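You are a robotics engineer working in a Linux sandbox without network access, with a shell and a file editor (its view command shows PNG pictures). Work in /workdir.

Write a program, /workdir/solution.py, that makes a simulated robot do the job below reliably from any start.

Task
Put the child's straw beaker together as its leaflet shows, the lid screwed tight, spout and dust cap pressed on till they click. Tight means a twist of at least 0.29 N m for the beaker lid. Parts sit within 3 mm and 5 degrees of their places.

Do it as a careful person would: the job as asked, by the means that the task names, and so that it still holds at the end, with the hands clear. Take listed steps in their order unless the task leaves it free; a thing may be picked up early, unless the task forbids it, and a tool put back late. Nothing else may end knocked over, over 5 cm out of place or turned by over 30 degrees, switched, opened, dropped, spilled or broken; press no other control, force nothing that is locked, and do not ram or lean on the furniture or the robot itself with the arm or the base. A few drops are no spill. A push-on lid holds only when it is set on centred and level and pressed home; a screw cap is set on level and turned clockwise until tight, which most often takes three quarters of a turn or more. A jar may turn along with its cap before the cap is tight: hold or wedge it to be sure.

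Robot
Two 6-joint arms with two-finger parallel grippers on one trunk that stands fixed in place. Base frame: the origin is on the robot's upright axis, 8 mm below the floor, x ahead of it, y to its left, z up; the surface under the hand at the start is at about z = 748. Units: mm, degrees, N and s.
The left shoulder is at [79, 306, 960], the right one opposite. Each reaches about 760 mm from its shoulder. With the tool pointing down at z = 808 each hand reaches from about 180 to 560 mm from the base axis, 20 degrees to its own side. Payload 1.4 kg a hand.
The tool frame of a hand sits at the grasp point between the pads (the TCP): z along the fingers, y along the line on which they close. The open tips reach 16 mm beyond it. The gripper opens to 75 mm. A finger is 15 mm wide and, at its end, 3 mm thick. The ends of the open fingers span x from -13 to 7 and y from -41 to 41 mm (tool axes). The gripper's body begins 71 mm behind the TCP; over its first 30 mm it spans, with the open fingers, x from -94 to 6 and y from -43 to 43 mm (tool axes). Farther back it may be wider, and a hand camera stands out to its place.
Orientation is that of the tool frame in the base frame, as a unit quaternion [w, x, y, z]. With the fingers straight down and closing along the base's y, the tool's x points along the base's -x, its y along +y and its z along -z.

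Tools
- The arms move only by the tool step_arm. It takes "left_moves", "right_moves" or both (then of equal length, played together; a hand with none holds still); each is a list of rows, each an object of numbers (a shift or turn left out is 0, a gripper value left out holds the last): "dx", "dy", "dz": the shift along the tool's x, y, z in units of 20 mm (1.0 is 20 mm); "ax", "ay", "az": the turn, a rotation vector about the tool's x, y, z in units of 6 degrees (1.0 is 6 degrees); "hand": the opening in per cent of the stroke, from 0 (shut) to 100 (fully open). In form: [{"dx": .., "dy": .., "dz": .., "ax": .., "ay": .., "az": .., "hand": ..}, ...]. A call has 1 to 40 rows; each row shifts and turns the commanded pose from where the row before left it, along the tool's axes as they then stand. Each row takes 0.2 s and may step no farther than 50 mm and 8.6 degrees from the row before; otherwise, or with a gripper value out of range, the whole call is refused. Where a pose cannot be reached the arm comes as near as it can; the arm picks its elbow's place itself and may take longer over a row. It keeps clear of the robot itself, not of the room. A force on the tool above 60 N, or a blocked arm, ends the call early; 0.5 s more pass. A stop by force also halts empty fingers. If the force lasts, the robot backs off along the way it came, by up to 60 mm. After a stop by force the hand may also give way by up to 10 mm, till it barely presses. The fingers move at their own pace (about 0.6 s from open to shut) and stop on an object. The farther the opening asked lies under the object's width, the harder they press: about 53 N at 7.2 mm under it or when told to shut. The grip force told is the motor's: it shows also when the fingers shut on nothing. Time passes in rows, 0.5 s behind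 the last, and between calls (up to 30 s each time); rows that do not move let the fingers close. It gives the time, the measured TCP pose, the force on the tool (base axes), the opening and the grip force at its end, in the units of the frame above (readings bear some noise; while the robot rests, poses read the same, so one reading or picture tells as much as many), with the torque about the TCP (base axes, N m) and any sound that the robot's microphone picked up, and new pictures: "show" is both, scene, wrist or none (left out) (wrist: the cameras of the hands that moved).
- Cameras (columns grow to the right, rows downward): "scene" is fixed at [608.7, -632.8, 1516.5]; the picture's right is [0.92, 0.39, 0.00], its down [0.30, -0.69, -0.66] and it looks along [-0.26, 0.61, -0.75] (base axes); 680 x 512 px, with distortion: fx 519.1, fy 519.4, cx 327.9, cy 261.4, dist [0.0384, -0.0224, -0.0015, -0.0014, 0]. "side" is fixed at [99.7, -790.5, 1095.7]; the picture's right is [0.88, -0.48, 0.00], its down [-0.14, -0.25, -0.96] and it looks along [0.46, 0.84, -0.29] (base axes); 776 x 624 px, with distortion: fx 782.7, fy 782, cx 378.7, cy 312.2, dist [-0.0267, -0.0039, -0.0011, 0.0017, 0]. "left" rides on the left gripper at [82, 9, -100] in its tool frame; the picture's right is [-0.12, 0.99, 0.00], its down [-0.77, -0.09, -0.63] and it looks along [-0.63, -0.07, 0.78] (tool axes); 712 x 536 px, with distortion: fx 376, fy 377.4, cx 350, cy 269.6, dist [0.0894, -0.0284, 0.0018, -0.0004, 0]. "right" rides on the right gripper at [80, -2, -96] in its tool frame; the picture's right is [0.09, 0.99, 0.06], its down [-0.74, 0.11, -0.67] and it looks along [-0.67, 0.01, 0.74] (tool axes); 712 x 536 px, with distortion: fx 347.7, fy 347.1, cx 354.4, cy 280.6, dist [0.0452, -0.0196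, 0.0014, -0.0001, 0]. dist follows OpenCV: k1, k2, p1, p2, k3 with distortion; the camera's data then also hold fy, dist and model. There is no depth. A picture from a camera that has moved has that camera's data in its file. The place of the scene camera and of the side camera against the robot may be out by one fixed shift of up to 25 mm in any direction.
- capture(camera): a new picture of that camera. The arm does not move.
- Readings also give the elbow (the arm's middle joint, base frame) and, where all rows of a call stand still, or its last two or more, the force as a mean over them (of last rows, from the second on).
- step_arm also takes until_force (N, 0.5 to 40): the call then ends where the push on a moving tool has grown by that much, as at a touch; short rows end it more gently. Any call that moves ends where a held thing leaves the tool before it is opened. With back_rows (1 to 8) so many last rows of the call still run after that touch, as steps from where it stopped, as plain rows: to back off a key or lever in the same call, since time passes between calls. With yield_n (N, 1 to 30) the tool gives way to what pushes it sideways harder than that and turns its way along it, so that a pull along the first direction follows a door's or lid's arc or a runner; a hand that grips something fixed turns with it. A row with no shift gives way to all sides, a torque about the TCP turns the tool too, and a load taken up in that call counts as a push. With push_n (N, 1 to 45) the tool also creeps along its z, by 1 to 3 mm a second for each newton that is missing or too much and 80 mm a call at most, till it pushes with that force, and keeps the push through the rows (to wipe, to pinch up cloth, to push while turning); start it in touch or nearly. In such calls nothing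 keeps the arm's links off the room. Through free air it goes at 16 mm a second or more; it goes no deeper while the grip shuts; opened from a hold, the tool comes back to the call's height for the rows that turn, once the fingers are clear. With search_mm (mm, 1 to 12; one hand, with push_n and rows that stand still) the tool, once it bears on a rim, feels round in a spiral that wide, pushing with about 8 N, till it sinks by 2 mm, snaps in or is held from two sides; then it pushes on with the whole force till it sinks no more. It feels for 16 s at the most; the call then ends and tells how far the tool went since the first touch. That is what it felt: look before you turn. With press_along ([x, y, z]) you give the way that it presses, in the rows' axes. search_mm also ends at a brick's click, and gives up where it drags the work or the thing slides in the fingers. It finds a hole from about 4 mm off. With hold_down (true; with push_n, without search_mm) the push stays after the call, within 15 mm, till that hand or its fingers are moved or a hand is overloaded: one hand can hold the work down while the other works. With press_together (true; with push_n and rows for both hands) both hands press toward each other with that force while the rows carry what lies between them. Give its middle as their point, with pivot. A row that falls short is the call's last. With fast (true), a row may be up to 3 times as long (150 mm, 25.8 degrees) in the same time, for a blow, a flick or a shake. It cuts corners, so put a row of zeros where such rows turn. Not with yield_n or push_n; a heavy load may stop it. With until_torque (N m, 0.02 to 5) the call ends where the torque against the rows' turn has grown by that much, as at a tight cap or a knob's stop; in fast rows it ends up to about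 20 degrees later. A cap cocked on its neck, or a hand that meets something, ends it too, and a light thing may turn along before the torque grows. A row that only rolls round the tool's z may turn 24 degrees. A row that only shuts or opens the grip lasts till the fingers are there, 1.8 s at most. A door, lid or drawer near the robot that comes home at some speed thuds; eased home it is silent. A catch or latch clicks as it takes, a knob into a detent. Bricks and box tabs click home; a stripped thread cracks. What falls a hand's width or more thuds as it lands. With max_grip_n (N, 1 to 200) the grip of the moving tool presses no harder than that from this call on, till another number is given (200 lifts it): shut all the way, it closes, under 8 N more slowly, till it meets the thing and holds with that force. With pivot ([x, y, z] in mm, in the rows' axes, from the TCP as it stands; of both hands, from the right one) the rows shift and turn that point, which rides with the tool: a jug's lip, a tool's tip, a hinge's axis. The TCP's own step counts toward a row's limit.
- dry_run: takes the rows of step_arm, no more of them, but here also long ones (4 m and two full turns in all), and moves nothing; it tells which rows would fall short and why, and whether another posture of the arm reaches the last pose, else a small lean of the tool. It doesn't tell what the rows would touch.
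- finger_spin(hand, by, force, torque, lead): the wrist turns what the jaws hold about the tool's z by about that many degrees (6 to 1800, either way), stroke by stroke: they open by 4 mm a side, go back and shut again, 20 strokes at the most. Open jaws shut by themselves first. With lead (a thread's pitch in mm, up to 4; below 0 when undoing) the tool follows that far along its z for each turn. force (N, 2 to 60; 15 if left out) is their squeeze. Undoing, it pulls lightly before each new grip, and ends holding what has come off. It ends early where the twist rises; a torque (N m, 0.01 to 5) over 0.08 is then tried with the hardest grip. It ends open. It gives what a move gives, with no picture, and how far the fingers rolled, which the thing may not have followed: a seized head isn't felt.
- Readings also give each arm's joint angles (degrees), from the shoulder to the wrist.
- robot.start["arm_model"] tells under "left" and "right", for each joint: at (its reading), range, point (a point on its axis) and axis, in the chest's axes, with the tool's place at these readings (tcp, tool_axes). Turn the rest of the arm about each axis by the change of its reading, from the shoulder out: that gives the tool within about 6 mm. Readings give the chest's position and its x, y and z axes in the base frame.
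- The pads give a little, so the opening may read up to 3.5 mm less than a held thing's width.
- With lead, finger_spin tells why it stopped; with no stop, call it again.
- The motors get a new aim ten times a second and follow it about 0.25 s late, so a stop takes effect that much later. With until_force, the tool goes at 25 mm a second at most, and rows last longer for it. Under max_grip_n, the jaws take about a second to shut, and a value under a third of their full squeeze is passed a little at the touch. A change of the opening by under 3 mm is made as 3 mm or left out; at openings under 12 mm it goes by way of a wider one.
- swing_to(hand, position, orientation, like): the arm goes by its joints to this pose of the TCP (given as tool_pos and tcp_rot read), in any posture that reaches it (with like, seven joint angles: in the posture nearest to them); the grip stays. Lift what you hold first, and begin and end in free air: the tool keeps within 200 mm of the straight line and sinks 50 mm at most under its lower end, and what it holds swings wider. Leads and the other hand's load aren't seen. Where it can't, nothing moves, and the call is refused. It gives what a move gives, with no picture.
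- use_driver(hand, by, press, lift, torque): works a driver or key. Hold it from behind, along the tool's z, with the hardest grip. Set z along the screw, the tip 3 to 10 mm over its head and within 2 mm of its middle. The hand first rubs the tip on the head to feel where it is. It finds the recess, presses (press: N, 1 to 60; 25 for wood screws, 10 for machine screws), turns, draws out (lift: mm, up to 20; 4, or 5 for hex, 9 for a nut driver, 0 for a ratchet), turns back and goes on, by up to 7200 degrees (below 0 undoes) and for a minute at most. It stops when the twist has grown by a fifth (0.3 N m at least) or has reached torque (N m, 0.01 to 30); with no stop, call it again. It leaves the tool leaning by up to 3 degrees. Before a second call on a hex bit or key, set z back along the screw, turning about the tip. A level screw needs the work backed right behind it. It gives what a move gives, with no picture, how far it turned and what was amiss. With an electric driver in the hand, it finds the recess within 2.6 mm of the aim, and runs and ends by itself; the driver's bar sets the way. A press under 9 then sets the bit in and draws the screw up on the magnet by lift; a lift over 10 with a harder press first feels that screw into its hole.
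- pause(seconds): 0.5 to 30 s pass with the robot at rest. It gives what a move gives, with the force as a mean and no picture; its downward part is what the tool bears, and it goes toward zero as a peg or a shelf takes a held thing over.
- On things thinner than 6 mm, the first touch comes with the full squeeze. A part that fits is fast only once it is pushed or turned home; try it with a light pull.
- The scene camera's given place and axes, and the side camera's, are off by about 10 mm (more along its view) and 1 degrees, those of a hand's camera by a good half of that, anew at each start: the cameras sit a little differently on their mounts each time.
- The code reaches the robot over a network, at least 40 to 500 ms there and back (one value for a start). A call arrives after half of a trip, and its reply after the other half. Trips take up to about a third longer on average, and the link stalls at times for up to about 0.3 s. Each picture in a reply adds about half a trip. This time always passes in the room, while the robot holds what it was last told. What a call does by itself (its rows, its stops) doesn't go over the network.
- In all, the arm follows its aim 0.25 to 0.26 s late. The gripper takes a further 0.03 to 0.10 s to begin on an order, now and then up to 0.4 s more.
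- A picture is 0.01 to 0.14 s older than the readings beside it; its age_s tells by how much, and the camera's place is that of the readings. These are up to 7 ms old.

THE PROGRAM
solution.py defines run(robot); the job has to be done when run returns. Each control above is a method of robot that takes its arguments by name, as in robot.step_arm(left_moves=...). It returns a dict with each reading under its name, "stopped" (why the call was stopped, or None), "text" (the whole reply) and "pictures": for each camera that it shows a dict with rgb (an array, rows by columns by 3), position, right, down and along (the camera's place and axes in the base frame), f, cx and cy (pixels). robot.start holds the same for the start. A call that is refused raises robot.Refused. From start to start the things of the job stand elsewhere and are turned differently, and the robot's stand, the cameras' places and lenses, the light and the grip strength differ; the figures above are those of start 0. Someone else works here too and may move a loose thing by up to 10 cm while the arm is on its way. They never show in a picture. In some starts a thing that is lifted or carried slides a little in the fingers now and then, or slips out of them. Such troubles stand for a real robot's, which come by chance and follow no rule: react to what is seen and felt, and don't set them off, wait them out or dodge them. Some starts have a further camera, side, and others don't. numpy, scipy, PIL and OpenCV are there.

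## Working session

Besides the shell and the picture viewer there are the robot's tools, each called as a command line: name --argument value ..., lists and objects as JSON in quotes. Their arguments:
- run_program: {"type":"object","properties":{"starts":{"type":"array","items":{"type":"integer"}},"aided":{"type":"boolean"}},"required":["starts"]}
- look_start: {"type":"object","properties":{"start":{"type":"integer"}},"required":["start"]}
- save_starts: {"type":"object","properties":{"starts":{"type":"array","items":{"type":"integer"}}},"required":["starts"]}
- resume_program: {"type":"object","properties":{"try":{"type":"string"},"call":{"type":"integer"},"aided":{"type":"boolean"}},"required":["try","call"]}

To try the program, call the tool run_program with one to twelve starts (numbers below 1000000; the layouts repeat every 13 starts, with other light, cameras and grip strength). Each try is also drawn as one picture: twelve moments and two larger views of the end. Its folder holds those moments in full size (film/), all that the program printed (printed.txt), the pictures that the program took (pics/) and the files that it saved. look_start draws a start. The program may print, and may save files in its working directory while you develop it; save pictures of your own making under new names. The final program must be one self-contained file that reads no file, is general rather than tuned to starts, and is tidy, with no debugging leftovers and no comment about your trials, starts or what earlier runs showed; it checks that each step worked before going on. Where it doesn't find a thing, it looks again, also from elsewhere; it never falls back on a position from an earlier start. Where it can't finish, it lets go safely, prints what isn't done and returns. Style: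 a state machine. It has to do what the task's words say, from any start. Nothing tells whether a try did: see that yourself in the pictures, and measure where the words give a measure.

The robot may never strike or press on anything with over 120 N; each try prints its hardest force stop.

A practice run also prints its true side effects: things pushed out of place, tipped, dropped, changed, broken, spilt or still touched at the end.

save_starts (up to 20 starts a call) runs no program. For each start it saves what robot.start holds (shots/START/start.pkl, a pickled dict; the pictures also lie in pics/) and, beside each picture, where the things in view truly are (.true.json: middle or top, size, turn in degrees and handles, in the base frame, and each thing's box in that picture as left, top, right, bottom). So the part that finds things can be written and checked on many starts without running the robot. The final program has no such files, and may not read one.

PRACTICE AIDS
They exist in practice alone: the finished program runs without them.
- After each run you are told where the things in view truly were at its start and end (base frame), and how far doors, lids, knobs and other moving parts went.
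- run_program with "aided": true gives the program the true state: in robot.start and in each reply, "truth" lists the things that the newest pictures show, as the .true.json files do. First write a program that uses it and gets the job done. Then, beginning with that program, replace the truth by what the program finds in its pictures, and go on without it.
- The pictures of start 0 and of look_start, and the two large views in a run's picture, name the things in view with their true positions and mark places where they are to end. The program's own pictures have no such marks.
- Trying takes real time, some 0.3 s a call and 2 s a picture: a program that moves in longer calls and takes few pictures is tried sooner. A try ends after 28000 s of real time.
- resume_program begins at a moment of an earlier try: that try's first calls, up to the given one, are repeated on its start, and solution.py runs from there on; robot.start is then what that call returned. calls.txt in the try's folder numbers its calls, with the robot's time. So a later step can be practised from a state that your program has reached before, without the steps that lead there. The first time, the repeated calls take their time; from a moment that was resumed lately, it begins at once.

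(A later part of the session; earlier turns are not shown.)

View /workdir/runs/064_start67/film.png

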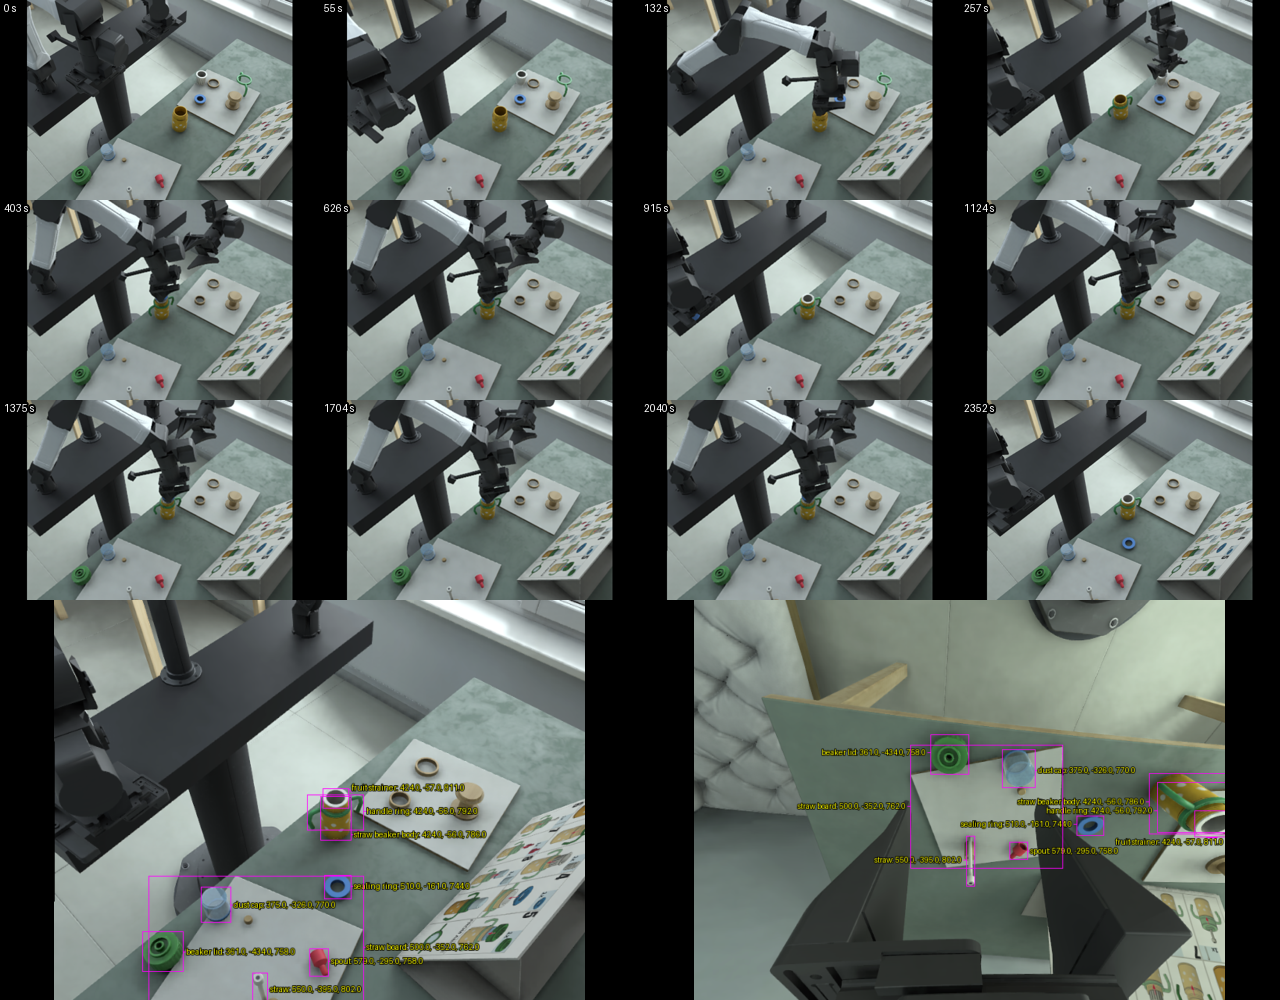

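View /workdir/runs/064_start68/film.png

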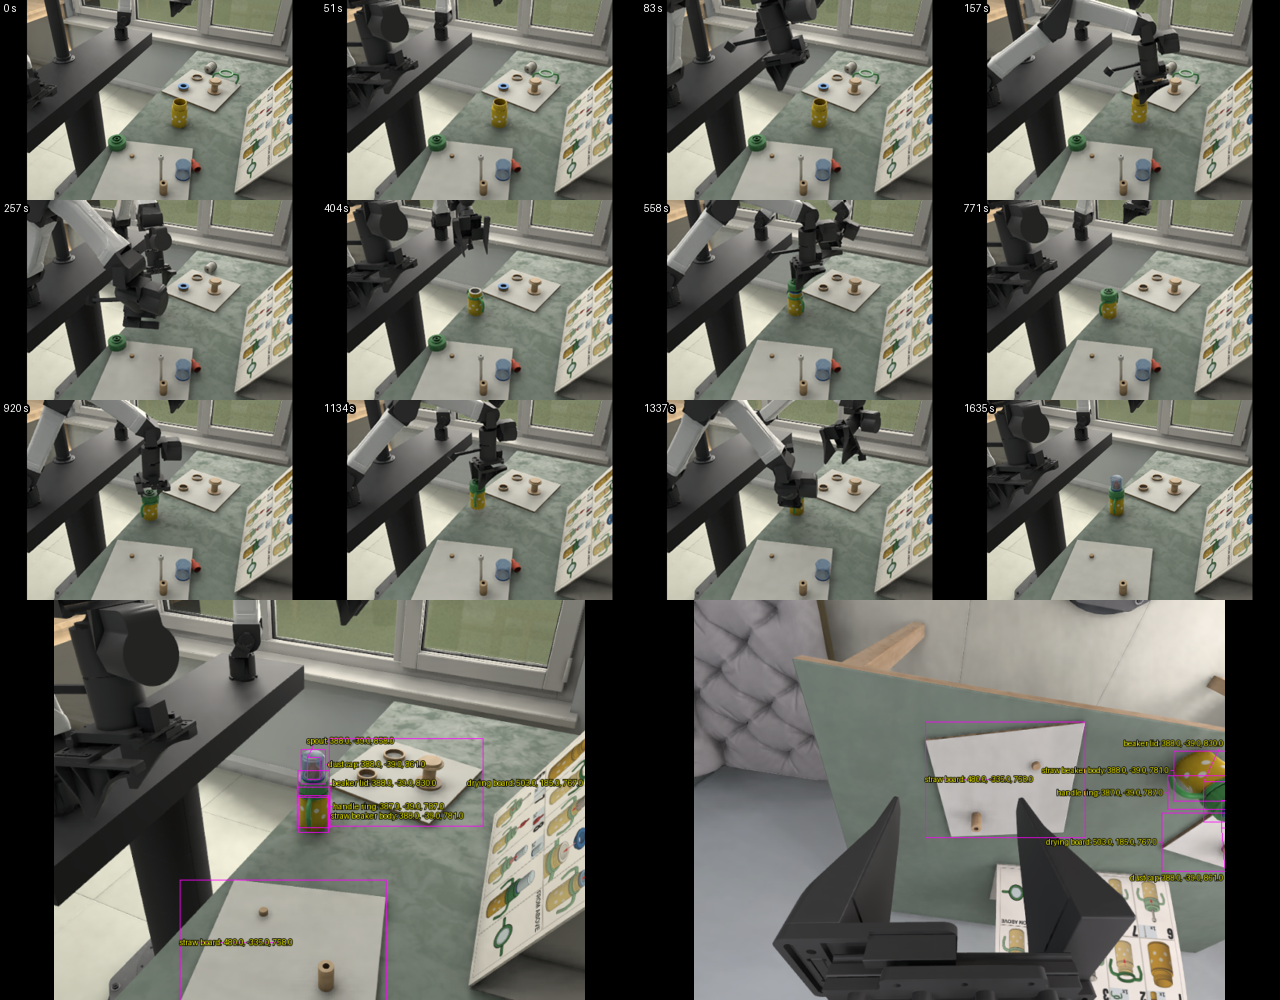

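```bash
cd /workdir; ls runs/064_start67 runs/064_start67/film; ls runs/064_start67/pics | wc -l; cat src/g_job.py
```

```text
runs/064_start67:
calls.txt
film
film.png
pics
printed.txt
solution.py

runs/064_start67/film:
00_0s.png
01_55s.png
02_132s.png
03_257s.png
04_403s.png
05_626s.png
06_915s.png
07_1124s.png
08_1375s.png
09_1704s.png
10_2040s.png
11_2352s.png
1306
# ------------------------------------------------------------------------------------------------
# The job
# ------------------------------------------------------------------------------------------------

HOVER = 8.0          # how far over its entry a part is lined up
FIRM = 60.0          # N: the hardest grip
PUSHES = (12, 20, 28, 36, 44, 50, 55)  # N: tried in turn on a push fit
TIGHT = 0.55         # N m as read: the 0.29 asked, and ample allowance for the joints' friction
HALF_TURN = np.arange(0, 181, 6) * DEG  # the steps of a stroke of screwing
TWIST = np.arange(0, 97, 6) * DEG       # and of tightening
SETBACKS = 6         # so many are borne for each part
HEADINGS = turn(Z, np.arange(0, 360, 15) * DEG)
FOOT = shift(16 * Z) @ turn(Y, -140 * DEG) @ DOWN @ shift(-PAD)  # the grasp on the beaker's foot
# The left hand's poses for looking over the table: x, y, z, heading, lean, sway and opening.
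LOOKOUTS = ((290, 400, 1000, 0, -10, 0, 75), (270, 230, 1000, 0, -15, 0, 0),
            (330, 150, 1020, -35, 5, 0, 0), (420, 170, 980, -10, 10, 25, 75),
            (450, 300, 1000, 0, 15, 0, 0), (420, 420, 990, -60, 0, -15, 0),
            (380, 200, 1000, 50, 0, 10, 37), (330, 330, 1050, 0, 10, 0, 0))


class Askew(Setback):
    """A part is seen on the beaker, but not in its place."""


class State(enum.Enum):
    SURVEY = enum.auto()    # look over the table and find everything
    CHOOSE = enum.auto()    # take the leaflet's next step and plan for it
    PICK = enum.auto()
    PUT_DOWN = enum.auto()  # put what is held on the table, nearer or another way round
    SET_ON = enum.auto()    # put what is held on the beaker
    INSPECT = enum.auto()   # bring the cameras to a part that is found on the beaker
    CHECK = enum.auto()     # see that the part sits in its place
    REFIT = enum.auto()     # plan to take it again if it doesn't
    SCREW = enum.auto()
    TIGHTEN = enum.auto()
    PRESS = enum.auto()
    RECOVER = enum.auto()   # after a setback: draw back, to look again
    LEAVE = enum.auto()     # let go, clear the hands and tell what isn't done
    END = enum.auto()


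FASTENINGS = {LID: (State.SCREW, State.TIGHTEN), SPOUT: (State.PRESS,), CAP: (State.PRESS,)}


class Job:
    """The state machine. Each state is a method that gives the next state.

    pending lists the states that the part last set on still needs to be fast.
    """

    def __init__(self, robot):
        self.arms = [Arm(robot, name) for name in SIDES]
        self.world = World(robot, self.arms)
        self.body = self.world.body
        self.plan = self.work_spot = None
        self.pending = []
        self.setbacks, self.picks = Counter(), Counter()

    @property
    def loose(self):
        """The parts that aren't on the beaker yet, in the leaflet's order."""
        return [part for part in self.world.parts[1:] if part not in self.body.load]

    @property
    def holder(self):
        return next((arm for arm in self.arms if arm.held), None)

    def is_held(self, thing):
        return any(arm.held is thing for arm in self.arms)

    def travel(self, arm, joints):
        for stop in Planner(self.world, arm).route(joints):
            arm.travel(stop)

    def go_home(self, arm):
        if np.abs(arm.home - arm.joints).max() > 8 * DEG:
            self.travel(arm, arm.home)
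        if not arm.held and arm.opening < STROKE - 3:
            arm.open()

    def sight(self, arm, thing, reach=(12, 12, 3)):
        """Makes sure with a hand's camera of where a thing is, and gives the view."""
        view = self.world.view(arm.name)
        if self.world.track(thing, [view], reach) <= FAINT:
            raise Setback(f"the {thing.model.name} isn't seen where it should be")
        return view

    def sight_held(self, arm):
        if not self.world.track_held(arm, [self.world.view(arm.name)]):
            raise Setback(f"the {arm.held.model.name} isn't seen in the fingers")

    def approach(self, arm, thing, grasp):
        """Brings the open hand before a grasp on a thing, with the other hand out of the way."""
        self.go_home(self.world.partner(arm))
        arm.open()
        self.travel(arm, arm.calibration.joints(thing.pose @ grasp @ BACK))
        self.sight(arm, thing)

    # SURVEY ---------------------------------------------------------------------------------------

    def survey(self):
        world, views = self.world, []
        if not world.boards:
            for arm in self.arms:
                world.find_bracket(arm)
                arm.travel(arm.home)
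        for arm in self.arms:
            views += [world.view(arm.name)] if arm.held else self.look_around(arm)
        views += world.fixed_views()
        if world.boards:
            world.register(views)
        elif not world.calibrate(views):
            raise Setback("the boards aren't seen")
        views = list(filter(world.is_registered, views))
        things = [thing for thing in [self.body] + self.loose if not self.is_held(thing)]
        if self.body in world.find_all(things, views):
            raise Setback("the beaker isn't found")
        if self.body in things:
            self.take_stock(views)
        return State.CHOOSE

    def look_around(self, arm):
        """Views from high over the table; after each setback they are taken from other places."""
        count, views = sum(self.setbacks.values()), []
        aside = circle(5)[count % 5] * 30 * (count > 0)
        for x, y, z, heading, lean, sway, opening in LOOKOUTS:
            tool = (shift(aside + [x, y * arm.side, z]) @ turn(Z, heading * arm.side * DEG)
                    @ turn(Y, -lean * DEG) @ turn(X, -sway * arm.side * DEG) @ DOWN)
            arm.travel(arm.calibration.joints(tool).clip(JOINT_LOW, JOINT_HIGH))
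            arm.open(opening)
            views.append(self.world.view(arm.name))
        arm.travel(arm.home)
        arm.open()
        return views

    def take_stock(self, views):
        """Sees which parts are on the beaker: some may have come off, or the next fallen on."""
        world, load = self.world, self.body.load
        nearest = world.best_views(views, self.body.middle, [])
        while load and world.quality(load[-1], nearest) < GLIMPSE:
            world.find(self.unload(), views)
        for part in self.loose[:1]:
            if part.pose is None and world.find_on_beaker(part, nearest) < FAINT:
                part.pose = None

    def accept(self, part):
        self.body.load.append(part)
        part.carrier = self.body
        part.spread = leeway((1, 1, 0.5 + part.model.proud), (0.7, 0.7, 10))
        self.pending = list(FASTENINGS.get(part.model, ()))

    def unload(self):
        part, self.pending = self.body.load.pop(), []
        part.carrier = None
        return part

    # CHOOSE ---------------------------------------------------------------------------------------

    def choose(self):
        if self.holder:
            return self.carry_on(self.holder)
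        if tilt(self.body.pose) > 20 * DEG:
            self.plan = self.plan_siting()
        elif not self.loose and not self.pending:
            return State.LEAVE
        elif not self.pending and self.world.is_on_beaker(self.loose[0]):
            return State.INSPECT
        elif self.is_astray():
            self.plan = self.plan_siting()
        elif self.pending:
            return self.pending[0]
        elif self.loose[0].pose is None:
            raise Setback(f"the {self.loose[0].model.name} isn't found")
        else:
            self.plan = self.plan_fitting(self.loose[0]) or self.plan_staging(self.loose[0])
        return State.PICK

    def is_astray(self):
        """Whether the beaker stands off the place where it is worked on, and can be taken there."""
        if self.work_spot is None:
            self.work_spot = next(self.handy_spots(self.body, 40))
        distance = norm(self.work_spot - self.body.pose[:3, 3])
        return distance > (60 if self.body.load else 25) and State.SCREW not in self.pending

    def carry_on(self, arm):
        """Plans for a thing as it sits in the fingers, and gives the state that puts it."""
        if arm.held is self.body:
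            self.plan = self.plan_siting()
        else:
            self.plan = self.plan_fitting(arm.held)
            if self.plan:
                return State.SET_ON
            self.plan = self.plan_staging(arm.held)
        if not self.plan:
            raise Setback(f"the {arm.held.model.name} can't be put down as it is held")
        return State.PUT_DOWN

    def handy_spots(self, thing, radius):
        """Free places, the best first: within both arms' reach, and well within one's."""
        spots, room = self.world.free_spots(thing, radius)
        near, far = np.sort([norm((spots - arm.calibration.root[:3, 3])[:, :2], axis=1)
                             for arm in self.arms], 0)
        costs = 3 * np.maximum(near, 420) + far - 3 * np.minimum(room, 110) + 8 * spots[:, 2]
        costs += 30 * (np.maximum(radius + 30 - room, 0) + np.maximum(near - 475, 0))
        for choice in range(5):
            best = spots[costs.argmin()]
            costs[norm(spots - best, axis=1) < 50] = np.inf
            yield best

    def plan_move(self, thing, places, lift=LIFT):
        """The best way for either arm to get a thing to one of the places, or None."""
        world = self.world
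        plans = [Planner(world, arm, [thing], world.partner(arm).home).move(thing, places, lift)
                 for arm in ([self.holder] if self.is_held(thing) else self.arms)]
        return min(filter(None, plans), key=lambda plan: plan.cost, default=None)

    def plan_siting(self):
        """The best way to stand the beaker where it can be worked on, or None."""
        for spot in self.handy_spots(self.body, 40):
            if plan := self.plan_move(self.body, shift(spot) @ HEADINGS):
                self.work_spot = spot
                return plan
        return None

    def plan_fitting(self, part):
        """The best way to set a part on, or None. If it is held low, it is let go higher up."""
        for drop in part.model.drop + np.array([0, 4, 8] if self.is_held(part) else [0]):
            places = part.seat_on(self.body, drop) @ HEADINGS
            lift = self.body.points[:, 2].max() + 20 - places[0, 2, 3]
            if plan := self.plan_move(part, places, lift):
                return replace(plan, drop=drop)
        return None

    def plan_staging(self, part):
        """The best way to put a part down so that it can be fitted from there, or None.

        Failing that, it is put down as nearly upright as can be, and left to settle.
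        """
        world, plans = self.world, []
        spot = next(self.handy_spots(part, part.radius + 10)) - Z * world.table.height
        for lean in part.model.rests[1:] if part.model is STRAW else part.model.rests:
            spins = HEADINGS[::12] if part.model is RING and lean % 180 else HEADINGS
            poses = shift(spot) @ world.resting_poses(part, lean)
            for pose in poses[::len(poses) // 8] if lean % 180 else poses[:1]:
                first = self.plan_move(part, pose @ spins)
                second = first and self.plan_fitting(Thing(part.model, part.table, pose))
                if second:
                    plans.append((first.cost + 2 * second.cost, len(plans), first))
            if plans:
                return min(plans)[2]
        for lean, height in itertools.product(range(0, 181, 20), (0, 20)):
            poses = shift(spot + height * Z) @ world.resting_poses(part, lean)[::2]
            if plan := self.plan_move(part, np.vstack(poses[:, None] @ HEADINGS[::2])):
                return plan
        return None

    # PICK and PUT_DOWN ----------------------------------------------------------------------------

    def pick(self):
        if not self.plan:
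            raise Setback("the next part can't be reached")
        model = self.plan.thing.model
        self.picks[model] += 1
        if self.picks[model] > 2 * SETBACKS:
            raise Setback(f"taking the {model.name} again leads nowhere")
        self.take(self.plan, model.squeeze)
        return self.carry_on(self.plan.arm)

    def take(self, plan, squeeze):
        arm, thing = plan.arm, plan.thing
        self.approach(arm, thing, plan.grasp)
        arm.open(plan.opening)
        if thing.model is RING:  # the shake of settling would topple it
            arm.reach(thing.pose @ plan.grasp, (3, 2.5), tries=5)
        else:
            arm.reach(thing.pose @ plan.grasp, (1.8, 1.2))
        TRACE("grasp", offset(inv(thing.pose @ plan.grasp) @ arm.tool, np.eye(4)))
        arm.close(squeeze, plan.width)
        arm.hold(thing)
        arm.grip = shift(-Y * (arm.grip @ plan.grasp)[1, 3]) @ arm.grip
        arm.clicked = False
        planner = Planner(self.world, arm)
        if not self.world.is_on_beaker(thing) and (aside := planner.way_aside()).any():
            arm.glide(shift(aside) @ arm.tool)
        arm.glide(shift(planner.way_up()) @ arm.tool)
        self.sight_held(arm)

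    def put_down(self):
        plan, arm = self.plan, self.plan.arm
        tool = plan.place @ inv(arm.grip)
        self.go_home(self.world.partner(arm))
        self.travel(arm, arm.calibration.joints(shift(plan.lift * Z) @ tool))
        if self.world.track_held(arm, [self.world.view(arm.name)]):
            tool = arm.aligned(plan.place)
        arm.glide(shift(-2 * Z) @ tool, step=3)
        arm.let_go(plan.opening)
        plan.thing.move(shift(-self.world.altitude(plan.thing) * Z) @ plan.thing.pose)
        self.sight(arm, plan.thing)
        return State.CHOOSE

    # SET_ON and CHECK -----------------------------------------------------------------------------

    def watch(self, arm, part, across):
        """Takes a camera to where it sees a part go on, across the sight that an arm now has."""
        body = self.body
        sight = (across.tool @ across.calibration.mount)[:3, 3] - body.middle
        heights = np.linspace(50, max(130, part.model.entry + 50), 5)
        mouth = place(body.pose, grid(span(25, 25), span(25, 25), heights))
        for stop in Planner(self.world, arm).way_to_lookout(mouth, [part, body] + body.load, sight):
            arm.travel(stop)

    def set_on(self):
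        plan, arm, part = self.plan, self.plan.arm, self.plan.thing
        self.travel(arm, arm.calibration.joints(shift(plan.lift * Z) @ plan.place @ inv(arm.grip)))
        self.watch(self.world.partner(arm), part, arm)
        self.measure()
        aside = np.zeros(3)
        for attempt in range(8):
            self.hover(aside)
            if self.enter():
                break
            aside[:2] -= 0.6 * self.foot[:2].clip(-1.5, 1.5)
            arm.dip(-HOVER)
            self.measure()
        else:
            raise Setback(f"the {part.model.name} doesn't go on")
        self.sink()
        arm.let_go(plan.opening)
        part.clicked = arm.clicked
        return State.CHECK

    def measure(self):
        """Looks at the held part and the beaker from two sides."""
        world, arm, part = self.world, self.plan.arm, self.plan.thing
        watcher = world.partner(arm)
        views = [world.view(arm.name), world.view(watcher.name)]
        if world.track(self.body, views[:1]) <= FAINT:
            self.watch(watcher, part, watcher)
            views.append(world.view(watcher.name))
        for view in views[1:]:
            world.align(view)
        if not world.track_held(arm, views):
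            self.sight_held(arm)
        if world.compare(part, views)[1] < FAINT:
            raise Setback("the beaker isn't seen where it should be")
        arm.hold(part)
        TRACE("relative", self.foot, (inv(world.gate(part)) @ part.pose)[:2, 2] / DEG)

    @property
    def foot(self):
        """Where the held part's foot is, from its gate."""
        return (inv(self.world.gate(self.plan.thing)) @ self.plan.thing.pose)[:3, 3]

    def hover(self, aside):
        """Brings the held part to where a dip takes it through its gate.

        It aims aside by so much as makes up for the dips that have missed.
        """
        arm, model = self.plan.arm, self.plan.thing.model
        for correction in range(6):
            tool = arm.aligned(self.world.gate(arm.held) @ shift(aside))
            joints = arm.calibration.joints(tool, arm.sense)
            joints = joints + SHOULDER * (HOVER + model.taper) / arm.tip(joints)[1][2]
            miss = arm.miss(joints)
            TRACE("miss", miss)
            if correction and (miss < (model.play, 3.5)).all():
                break
            if norm(miss) > 5:
                arm.glide(arm.calibration.tool(joints))
            arm.settle(joints, (0.7 * model.play, 2.5))
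            self.measure()

    def enter(self):
        """Dips the held part; gives whether it has gone through its gate."""
        for attempt in range(2):
            self.plan.arm.dip(self.foot[2] + 5)
            self.measure()
            if norm(self.foot[:2]) > 5:
                break
            if self.foot[2] < -1.6:
                return True
        return False

    def sink(self):
        """Lowers the held part, stage by stage, to where it is let go, or until it binds."""
        arm = self.plan.arm
        goal = arm.aligned(arm.held.seat_on(self.body, self.plan.drop))
        for tool in straight(arm.tool, goal, 25) if arm.tool[2, 3] > goal[2, 3] + 3 else ():
            arm.glide(tool, step=3)
            TRACE("sink", offset(arm.tool, tool), arm.force)
            if arm.tool[2, 3] > tool[2, 3] + 7:
                arm.press(0)
                break

    def inspect(self):
        for arm in self.arms:
            self.watch(arm, self.loose[0], self.world.partner(arm))
        return State.CHECK

    def check(self):
        world, part = self.world, self.loose[0]
        views = sorted([world.view(arm.name) for arm in self.arms],
                       key=lambda view: norm(view.eye - self.body.middle))
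        world.track(self.body, views[:1], (12, 12, 6))
        world.align(views[1])
        world.find_on_beaker(part, views)
        if min(world.compare(part, views)) < FAINT:
            part.pose = None
            raise Setback(f"the {part.model.name} isn't seen on the beaker")
        if not self.is_seated(part, part.model.proud):
            raise Askew(f"the {part.model.name} doesn't sit in its place")
        self.accept(part)
        return State.CHOOSE

    def refit(self):
        self.plan = self.plan_fitting(self.loose[0]) or self.plan_staging(self.loose[0])
        return State.PICK

    def is_seated(self, part, proud=0.0):
        """Whether a part is on the axis, level and as far down as it should be."""
        relative, point = inv(part.seat_on(self.body)) @ part.pose, part.grips[0].height * Z
        error = place(relative, point[None])[0] - point
        TRACE("seated", error, relative[:2, 2] / DEG)
        return norm(error[:2]) < 2.8 and error[2] < proud + 2.2 and tilt(relative) < 4.5 * DEG

    def is_home(self, arm, part):
        """Looks at the lid as it is screwed on; gives whether it is right down."""
        view = self.sight(arm, self.body)
        fit([view], [self.body] + self.body.load, [self.body, part], self.world.things)
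        TRACE("compare", part, [view], [self.world.quality(part, [view])])
        return self.world.quality(part, [view]) > GLIMPSE and self.is_seated(part)

    # SCREW, TIGHTEN and PRESS ---------------------------------------------------------------------

    def over(self, height, width, point=PAD, rolls=(0.0,), leans=span(15, 15) * DEG):
        """The arm and the grasp that best put a point of the tool on the beaker's axis from above.

        The tool may take one of the leans, and has to be able to turn by all the rolls.
        """
        heading, lean = grid(np.arange(0, 360, 5) * DEG, leans).T
        grasps = turn(Z, heading) @ shift(height * Z) @ turn(Y, lean) @ DOWN @ shift(-point)
        tools = self.body.pose @ [*[turn(Z, roll) @ grasps for roll in rolls], grasps @ BACK]
        options = []
        for arm in self.arms:
            joints = arm.calibration.joints(tools)
            costs = (strain(joints) + np.abs(joints[..., 2] - np.pi / 2)).max(0)
            costs += 12 * slant(grasps) + unsteadiness(arm, tools[len(rolls) // 2], width)
            options.append((costs.min(), arm, grasps[costs.argmin()]))
        cost, arm, grasp = min(options, key=lambda option: option[0])
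        if np.isinf(cost):
            raise Setback("the beaker stands too far away")
        return arm, grasp

    def screw(self):
        """Turns the lid down its thread, pressing the beaker on the table so that it stays."""
        body, lid = self.body, self.body.load[-1]
        height, width, *_ = body.grips[0]
        arm, grasp = self.over(height + LID.proud, width, rolls=span(90, 30) * DEG)
        self.approach(arm, body, grasp)
        arm.reach(body.pose @ grasp, (3, 3))
        arm.roll(body.pose @ grasp, Z, HALF_TURN[1:16])
        grasp = turn(Z, np.pi / 2) @ grasp
        tool, strokes_home = body.pose @ grasp, 0
        for stroke in range(9):
            tool = shift((body.pose @ grasp - tool)[:3, 3]) @ tool
            arm.reach(tool, (1.5, 2))
            arm.close(FIRM, width)
            arm.press(25)
            arm.roll(tool, -Z, HALF_TURN[1:], 25)
            arm.press(0)
            arm.release()
            arm.roll(arm.tool, Z, HALF_TURN[1:])
            strokes_home += self.is_home(arm, lid) and stroke > 0
            if strokes_home == 3:
                break
        else:
            self.unload()
            raise Setback("the lid doesn't go down its thread")
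        arm.glide(arm.tool @ BACK)
        self.pending.remove(State.SCREW)
        return State.CHOOSE

    def tighten(self):
        """On the table the beaker turns along, so it is lifted and the other hand holds it."""
        body = self.body
        height, width, *_ = body.grips[0]
        arm, grasp = self.over(height, width)
        helper = self.world.partner(arm)
        self.take(Move(0.0, arm, body, grasp, width), FIRM)
        if (arm.grip @ grasp)[2, 3] > 6:
            raise Setback("the beaker has slid too far out of the fingers")
        posture, foothold = self.meeting(arm, helper)
        self.travel(arm, posture)
        self.sight_held(arm)
        self.travel(helper, helper.calibration.joints(body.pose @ foothold @ BACK))
        for stroke in range(6):
            self.sight(helper, body, (12, 12, 12))
            helper.reach(body.pose @ foothold, (2, 2))
            helper.close(FIRM, width)
            is_tight = self.twist(arm)
            arm.press(0)
            helper.let_go()
            if is_tight:
                break
            arm.roll(arm.tool, body.pose[:3, 2], TWIST[1:])
        else:
            raise Setback("the lid doesn't get tight")
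        self.pending.remove(State.TIGHTEN)
        self.go_home(helper)
        self.sight_held(arm)
        return State.CHOOSE

    def meeting(self, arm, helper):
        """Where an arm can hold the beaker aslant by its lid while the helper takes its foot.

        A place nearby, low over the table and far from its edge is preferred. Gives the arm's
        posture, and the helper's grasp.
        """
        world = self.world
        options = grid(span(80, 40) + 440, span(120, 40), world.table.height + span(45, 22) + 115,
                       (span(20, 20) - 90 * helper.side) * DEG, np.array([60, 70, 80]) * DEG)
        beakers = shift(options[:, :3]) @ turn(Z, options[:, 3]) @ turn(Y, options[:, 4])
        beakers = (beakers[:, None] @ HEADINGS)[:, :, None]
        holds = arm.calibration.joints(beakers @ turn(Z, -TWIST[::8]) @ inv(arm.grip))
        helps = helper.calibration.joints(beakers @ FOOT @ [np.eye(4), BACK])
        costs = [(strain(joints) + 5 * np.abs(joints[..., 3:]).sum(-1)).max(-1)
                 for joints in (holds, helps)]
        first, second = [cost.argmin(1) for cost in costs]
        planners = [Planner(world, a, [self.body], world.partner(a).home)
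                    for a in (arm, helper)]

        def surcharge(i):
            rooms = [planners[0].room(joints, STROKE, True) for joints in holds[i, first[i]]]
            rooms += [planners[1].room(joints, STROKE) for joints in helps[i, second[i]]]
            return crowding(min(rooms), 15, 35)

        middles = (beakers[:, 0, 0] @ shift(60 * Z))[:, :3, 3]
        risks = (middles[:, 2] / 3 + np.maximum(world.beyond_boards(middles), -100) / 4
                 + norm(middles - self.body.middle, axis=1) / 12)
        _, i = cheapest(costs[0].min(1) + costs[1].min(1) + risks, surcharge, 800)
        if i is None:
            raise Setback("the hands can't meet")
        return holds[i, first[i], 0], inv(HEADINGS[first[i]]) @ HEADINGS[second[i]] @ FOOT

    @staticmethod
    def twist(arm):
        """Turns the lid by one stroke, a little at a time. Gives whether it has become tight."""
        tool, axis, twists = arm.tool, arm.held.pose[:3, 2], [0.0]
        for angle in TWIST[1:]:
            arm.roll(tool, -axis, [angle - 3 * DEG, angle])
            twists.append(arm.moment @ axis)
            if np.mean(twists[-2:]) > TIGHT:
                break
        TRACE("twists", np.round(twists, 2).tolist())
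        return np.mean(twists[-2:]) > TIGHT

    def press(self):
        """Presses the last part down with the fingertips, harder and harder until it clicks."""
        body, part = self.body, self.body.load[-1]
        button = body.local(part.pose[:3, 3])[2] + part.model.button
        arm, grasp = self.over(button * part.scale + 4, 0, FINGERTIP, leans=span(30, 10) * DEG)
        self.approach(arm, body, grasp)
        arm.reach(body.pose @ grasp, (1, 2))
        arm.close(FIRM)
        arm.clicked = False
        for push in PUSHES:
            arm.press(push)
            TRACE("push", push, arm.force, (inv(part.pose) @ arm.tool)[:3, 3], arm.opening)
            if arm.clicked:
                break
        arm.press(0)
        part.clicked |= arm.clicked
        arm.let_go()
        if not part.clicked:
            self.unload()
            raise Askew(f"the {part.model.name} doesn't click home")
        part.pose = coaxial(part.pose, part.seat_on(body))
        self.pending.remove(State.PRESS)
        return State.CHOOSE

    # RECOVER and LEAVE ----------------------------------------------------------------------------

    def after_setback(self, state, setback):
        """The state that follows one that has failed."""
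        self.setbacks[len(self.body.load)] += 1
        if state is State.LEAVE:
            return State.END
        if max(self.setbacks.values()) > SETBACKS:
            return State.LEAVE
        return State.REFIT if isinstance(setback, Askew) else State.RECOVER

    def recover(self):
        """Clears the view for a new survey; a beaker that is held is stood down first."""
        for arm in self.arms:
            arm.press(0)
            if arm.opening < 3:
                arm.held = None
        arms = sorted(self.arms, key=lambda arm: bool(arm.held))
        for arm in arms:
            self.draw_back(arm)
        for arm in arms:
            if arm.held is not self.body:
                self.go_home(arm)
            if arm.held:
                self.world.track_held(arm, [self.world.view(arm.name)])
        return State.CHOOSE if self.is_held(self.body) else State.SURVEY

    def draw_back(self, arm):
        """Takes a hand out from among the things, or lifts what it holds clear of the beaker."""
        if not arm.held:
            if Planner.hand_gap(arm.tool, arm.opening, self.world.points) < 20:
                arm.let_go(0)
        elif self.world.is_on_beaker(arm.held):
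            rise = self.body.points[:, 2].max() + 20 - arm.held.points[:, 2].min()
            arm.glide(shift(max(rise, 0) * Z) @ arm.tool)

    def leave(self):
        if self.holder:
            self.recover()
        if self.holder:
            self.lay_down(self.holder)
        self.recover()
        return State.END

    def lay_down(self, arm):
        """Puts what is held on a free place, whichever way up it is."""
        thing = arm.held
        spots = np.array(list(self.handy_spots(thing, thing.radius + 10)))
        foot = np.r_[thing.middle[:2], thing.points[:, 2].min()]
        places = np.vstack(shift(spots)[:, None] @ HEADINGS) @ shift(-foot) @ thing.pose
        self.plan = self.plan_move(thing, places)
        if self.plan:
            with suppress(Setback):
                self.put_down()

    def undone(self):
        words = {State.SCREW: "screwed down", State.TIGHTEN: "tight", State.PRESS: "pressed home"}
        lacks = [(self.body.load[-1], words[state]) for state in self.pending]
        lacks += [(part, "fitted") for part in self.loose]
        return [f"the {part.model.name} isn't {lack}" for part, lack in lacks]


def run(robot):
    job, state = Job(robot), State.SURVEY
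    while state is not State.END:
        try:
            state = getattr(job, state.name.lower())()
        except (Setback, robot.Refused) as setback:
            print(f"{state.name}: {setback}")
            state = job.after_setback(state, setback)
    print("Not done: " + "; ".join(job.undone()) if job.undone() else "The beaker is put together.")
```

```bash
cd /workdir && cat dev/h.py; cat dev/st.py; cat dev/mont.py; sed -n 150,260p runs/064_start67/calls.txt | cut -c1-200; ls runs/064_start67/pics | sed -n 100,140p
```

```text
# ---- development harness ----
import pickle, os, json, sys, time as _t
np.set_printoptions(precision=1, suppress=True, linewidth=170)
CFG = json.load(open('/workdir/dev/cfg.json'))
class Proxy:
    def __init__(s, robot): s.r = robot; s.start = robot.start; s.Refused = robot.Refused; s.n = 0; s.t = 0; s.log = open('log.pkl', 'wb'); s.keep('start', {}, robot.start)
    def keep(s, k, kw, r):
        q = dict(r); q['pictures'] = {c: {a: b for a, b in p.items() if a != 'rgb'} for c, p in (r.get('pictures') or {}).items()}
        pickle.dump((s.n, k, kw, q), s.log); s.log.flush(); s.last = r
    def __getattr__(s, k):
        if k.startswith('__'): raise AttributeError(k)
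        def f(**kw):
            s.n += 1; r = getattr(s.r, k)(**kw); s.t = r.get('time', s.t); s.keep(k, kw, r)
            x = {a: b for a, b in r.items() if not a.startswith(('left_', 'right_', 'chest', 'left joints', 'right joints')) and a not in ('time', 'text', 'pictures', 'truth', 'taken') and b is not None}
            x.pop('stopped', 0)
            if x: print('   !', s.n, str(x)[:260])
            return r
        return f
def _draw(v, things, others, k=2):
    im = cv2.resize(v.rgb[..., ::-1], None, fx=k, fy=k, interpolation=cv2.INTER_CUBIC); U = []
    for th in things:
        for u in (v.project(v.edges(th, others)[0]) + .5) * k - .5: cv2.circle(im, (int(u[0] * 16), int(u[1] * 16)), 16, (255, 0, 255), -1, cv2.LINE_AA, 4); U.append(u)
    if U:
        lo = np.maximum(np.min(U, 0) - 40 * k, 0).astype(int); hi = (np.max(U, 0) + 40 * k).astype(int); im = im[lo[1]:hi[1], lo[0]:hi[0]]
    return im
NT = [0]
def TRACE(kind, *a):
    if kind == 'found': return print('    found', a[0].model.name, round(a[1], 2), None if a[2] is None else (a[2][:3, 3], round(tilt(a[2]) / DEG)))
    if kind in ('track', 'compare'):
        th, views, merit = a[:3]; NT[0] += 1; w = JOB.world
        for i, v in enumerate(views):
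            cv2.imwrite(f't{PX.n:03d}_{kind[0]}{th.model.name.split()[-1][:3]}{i}.jpg', _draw(v, [th] + th.load + ([w.body] + w.body.load) * (kind == 'compare'), w.things))
        if not CFG.get('quiet') or np.min(merit) < .6: print(f'     {PX.n} {kind} {th.model.name}', ' '.join(f'{m:.2f}' for m in np.ravel(merit)), offset(th.pose, a[3]) / leeway(1, 1) if kind == 'track' else '')
    else: print(f'    {PX.n} {kind}', *[x / leeway(1, 1) if isinstance(x, np.ndarray) and x.shape == (6,) else round(x, 2) if isinstance(x, float) else x for x in a])
class Pk(pickle.Pickler):
    def persistent_id(s, o):
        if isinstance(o, Proxy): return 'PX'
        if isinstance(o, (Model, type)):
            for k, v in globals().items():
                if v is o: return k
class Un(pickle.Unpickler):
    def persistent_load(s, k): return globals()[k]
def tru(*names):
    r = PX.capture(camera='scene'); T = {t['name']: t for t in r.get('truth', [])}
    return '; '.join(f"{k.split()[-1]} {t['centre']} {t['yaw']} {t['tilt']}" + ''.join(f' {a}={b}' for a, b in t.items() if a not in ('name', 'centre', 'yaw', 'tilt', 'size', 'box', 'foot_top_z')) for n in names for k, t in T.items() if k.endswith(n))
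def begin(robot):
    global PX, JOB
    PX = Proxy(robot)
    if CFG.get('from'):
        JOB, name, PX.n = Un(open(CFG['from'], 'rb')).load()
        JOB.__dict__.setdefault('picks', Counter())
        PX.n = CFG.get('n', PX.n); return State[CFG.get('state', name)]
    JOB = Job(PX); return State.SURVEY
def note(state):
    with open(f'ck{PX.n:03d}_{state.name}.pk', 'wb') as f: Pk(f).dump((JOB, state.name, PX.n))
    p = JOB.plan
    print(f'== {PX.n} t={PX.t:.0f} cpu={_t.process_time():.0f} {state.name}', *((p.thing.model.name, p.arm.name, f'cost {p.cost:.0f} pitch {tilt(p.grasp @ DOWN) / DEG:.0f} open {p.opening:.0f}', (p.arm.calibration.joints(p.thing.pose @ p.grasp) / DEG).round()) if state is State.PICK and p else ()))
def run(robot):
    state = begin(robot)
    if CFG.get('exp'): return exec(open(CFG['exp']).read(), globals())
    loop(state)
def loop(state):
    for i in range(CFG.get('states', 999)):
        note(state)
        if state is State.END: break
        if len(JOB.body.load) >= CFG.get('load', 99): break
        try: state = getattr(JOB, state.name.lower())()
        except (Setback, PX.Refused) as e:
            say(f'SETBACK {PX.n} {state.name} ({len(JOB.body.load)}): {e}'[:200]); state = JOB.after_setback(state, e)
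            if sum(JOB.setbacks.values()) > CFG.get('setbacks', 99): break
    else: note(state)
    say('END', PX.n, f'cpu={_t.process_time():.0f}', JOB.undone()[:1])
import builtins
def print(*a, **k):
    with open('trace.txt', 'a') as f: builtins.print(*a, file=f)
def say(*a): print(*a); builtins.print(*a)
#!/usr/bin/env python3
"""compact statistics of runs: python3 dev/st.py 029"""
import sys,glob,re,numpy as np
for d in sorted(glob.glob(f'/workdir/runs/{sys.argv[1]}*'),key=lambda d:(d.split('_')[0],int(d.split('start')[1]))):
    try: T=open(d+'/trace.txt').read().splitlines()
    except FileNotFoundError: continue
    out=[];low={}
    for l in T:
        w=l.split()
        v=[float(x) for x in re.findall(r'-?\d+\.\d*',l)]
        if l.startswith('=='):
            st=w[4]
            if st=='PICK':
                m=re.search(r'PICK (.*) (left|right) cost (\d+) pitch (\d+)',l);out.append(f"| {w[1]} {m[1].split()[-1][:4] if 'seal' not in m[1] else 'seal'} {m[2][0]} c{m[3]} p{m[4]}" if m else '| PICK?')
            elif st in('SCREW','TIGHTEN','PRESS','PUT_DOWN','INSPECT','REFIT'): out.append(st[:3].lower())
        elif l.startswith('SETBACK'): out.append('<<'+l[8:70]+'>>')
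        elif len(w)>1 and w[1]=='relative':
            if v[2]<3.5: out.append(f"d{np.hypot(*v[:2]):.1f},{v[2]:.0f}"+('!' if v[2]>-1.6 else ''))
            elif v[2]<16: out.append('h')
        elif len(w)>1 and w[1]=='sink' and v[2]>4: out.append(f'BIND{v[2]:.0f}')
        elif len(w)>1 and w[1]=='seated': out.append(f"s{np.hypot(*v[:2]):.1f},{v[2]:.1f}"+(f",t{np.hypot(*v[3:5]):.0f}" if np.hypot(*v[3:5])>2 else ''))
        elif len(w)>1 and w[1]=='twists': out.append(f"tw{len(v)}:{v[-1]}")
        elif len(w)>1 and w[1]=='push': out.append(w[2])
        elif w[0]=='!': out.append('!'+re.sub(r"[{}']|heard: |'heard': ",'',' '.join(w[2:]))[:20])
        elif len(w)>1 and w[1] in('track','compare'):
            q=min(v[:1] if w[1]=='track' else v[:2])
            if q<.45: low[w[0]]=f"{w[0]}{w[1][0]}{w[2][:3]}{q:.2f}"
    print(d.split('/')[-1],' '.join(out),'LOW',' '.join(list(low.values())[:8]),'\n')
import cv2,sys,numpy as np
def mont(files,out,cols=3,w=680,h=520):
    ims=[]
    for f in files:
        im=cv2.imread(f) if isinstance(f,str) else f
        if im is None: continue
        s=min(w/im.shape[1],h/im.shape[0])
        im=cv2.resize(im,None,fx=s,fy=s,interpolation=cv2.INTER_AREA if s<1 else cv2.INTER_CUBIC)
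        c=np.zeros((h,w,3),np.uint8); c[:min(h,im.shape[0]),:min(w,im.shape[1])]=im[:h,:w]
        if isinstance(f,str): cv2.putText(c,f[-40:],(4,14),0,0.45,(0,255,255),1)
        ims.append(c)
    while len(ims)%cols: ims.append(np.zeros((h,w,3),np.uint8))
    cv2.imwrite(out,np.vstack([np.hstack(ims[i:i+cols]) for i in range(0,len(ims),cols)]))
if __name__=='__main__':
    mont(sys.argv[5:],sys.argv[1],int(sys.argv[2]),int(sys.argv[3]),int(sys.argv[4]))
150 312.7 s step_arm
151 312.8 s capture
152 313.0 s capture
153 316.8 s step_arm
154 318.1 s step_arm
155 318.9 s step_arm
156 320.0 s step_arm
157 323.0 s step_arm
158 323.1 s capture
159 323.3 s capture
160 332.8 s step_arm
161 333.8 s step_arm
162 334.6 s step_arm
163 340.3 s step_arm
164 342.9 s step_arm
165 343.1 s capture
166 344.0 s step_arm
167 347.5 s step_arm
168 350.0 s step_arm
169 352.4 s step_arm
170 354.8 s step_arm
171 358.1 s step_arm
172 360.9 s step_arm
173 361.1 s capture
174 364.1 s step_arm
175 369.0 s step_arm
176 375.1 s step_arm
177 375.2 s capture
178 375.4 s capture
179 379.0 s step_arm
180 381.4 s step_arm
181 383.9 s step_arm
182 384.0 s capture
183 384.2 s capture
184 388.3 s step_arm
185 388.4 s capture
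186 388.6 s capture
187 392.4 s step_arm
188 392.6 s capture
189 392.8 s capture
190 396.5 s step_arm
191 396.6 s capture
192 396.8 s capture
193 400.5 s step_arm
194 402.9 s step_arm
195 403.0 s capture
196 403.2 s capture
197 406.8 s step_arm
198 406.9 s capture
199 407.1 s capture
200 410.7 s step_arm
201 410.9 s capture
202 411.1 s capture
203 414.6 s step_arm
204 417.1 s step_arm
205 417.2 s capture
206 417.4 s capture
207 421.2 s step_arm
208 421.3 s capture
209 421.5 s capture
210 425.5 s step_arm
211 427.9 s step_arm
212 430.4 s step_arm
213 432.8 s step_arm
214 435.2 s step_arm
215 437.6 s step_arm
216 440.1 s step_arm
217 442.5 s step_arm
218 442.6 s capture
219 442.8 s capture
220 446.8 s step_arm
221 446.9 s capture
222 447.1 s capture
223 451.3 s step_arm
224 451.4 s capture
225 451.6 s capture
226 455.9 s step_arm
227 456.0 s capture
228 456.2 s capture
229 459.2 s step_arm
230 461.6 s step_arm
231 464.0 s step_arm
232 466.4 s step_arm
233 468.9 s step_arm
234 469.0 s capture
235 469.1 s capture
236 473.2 s step_arm
237 473.3 s capture
238 473.5 s capture
239 477.5 s step_arm
240 477.6 s capture
241 477.8 s capture
242 481.8 s step_arm
243 481.9 s capture
244 482.1 s capture
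245 486.0 s step_arm
246 488.4 s step_arm
247 490.8 s step_arm
248 493.2 s step_arm
249 493.4 s capture
250 493.6 s capture
251 497.5 s step_arm
252 497.6 s capture
253 497.8 s capture
254 501.8 s step_arm
255 501.9 s capture
256 502.1 s capture
257 506.1 s step_arm
258 506.2 s capture
259 506.4 s capture
260 510.3 s step_arm
1039_right.png
1040_left.json
1040_left.png
1042_right.json
1042_right.png
1043_left.json
1043_left.png
1045_right.json
1045_right.png
1046_left.json
1046_left.png
1048_right.json
1048_right.png
1049_left.json
1049_left.png
1055_right.json
1055_right.png
1059_left.json
1059_left.png
1062_left.json
1062_left.png
1065_left.json
1065_left.png
1068_left.json
1068_left.png
1071_left.json
1071_left.png
1074_left.json
1074_left.png
1077_left.json
1077_left.png
107_left.json
107_left.png
1080_left.json
1080_left.png
1083_right.json
1083_right.png
1084_scene.json
1084_scene.png
1085_side.json
1085_side.png
```

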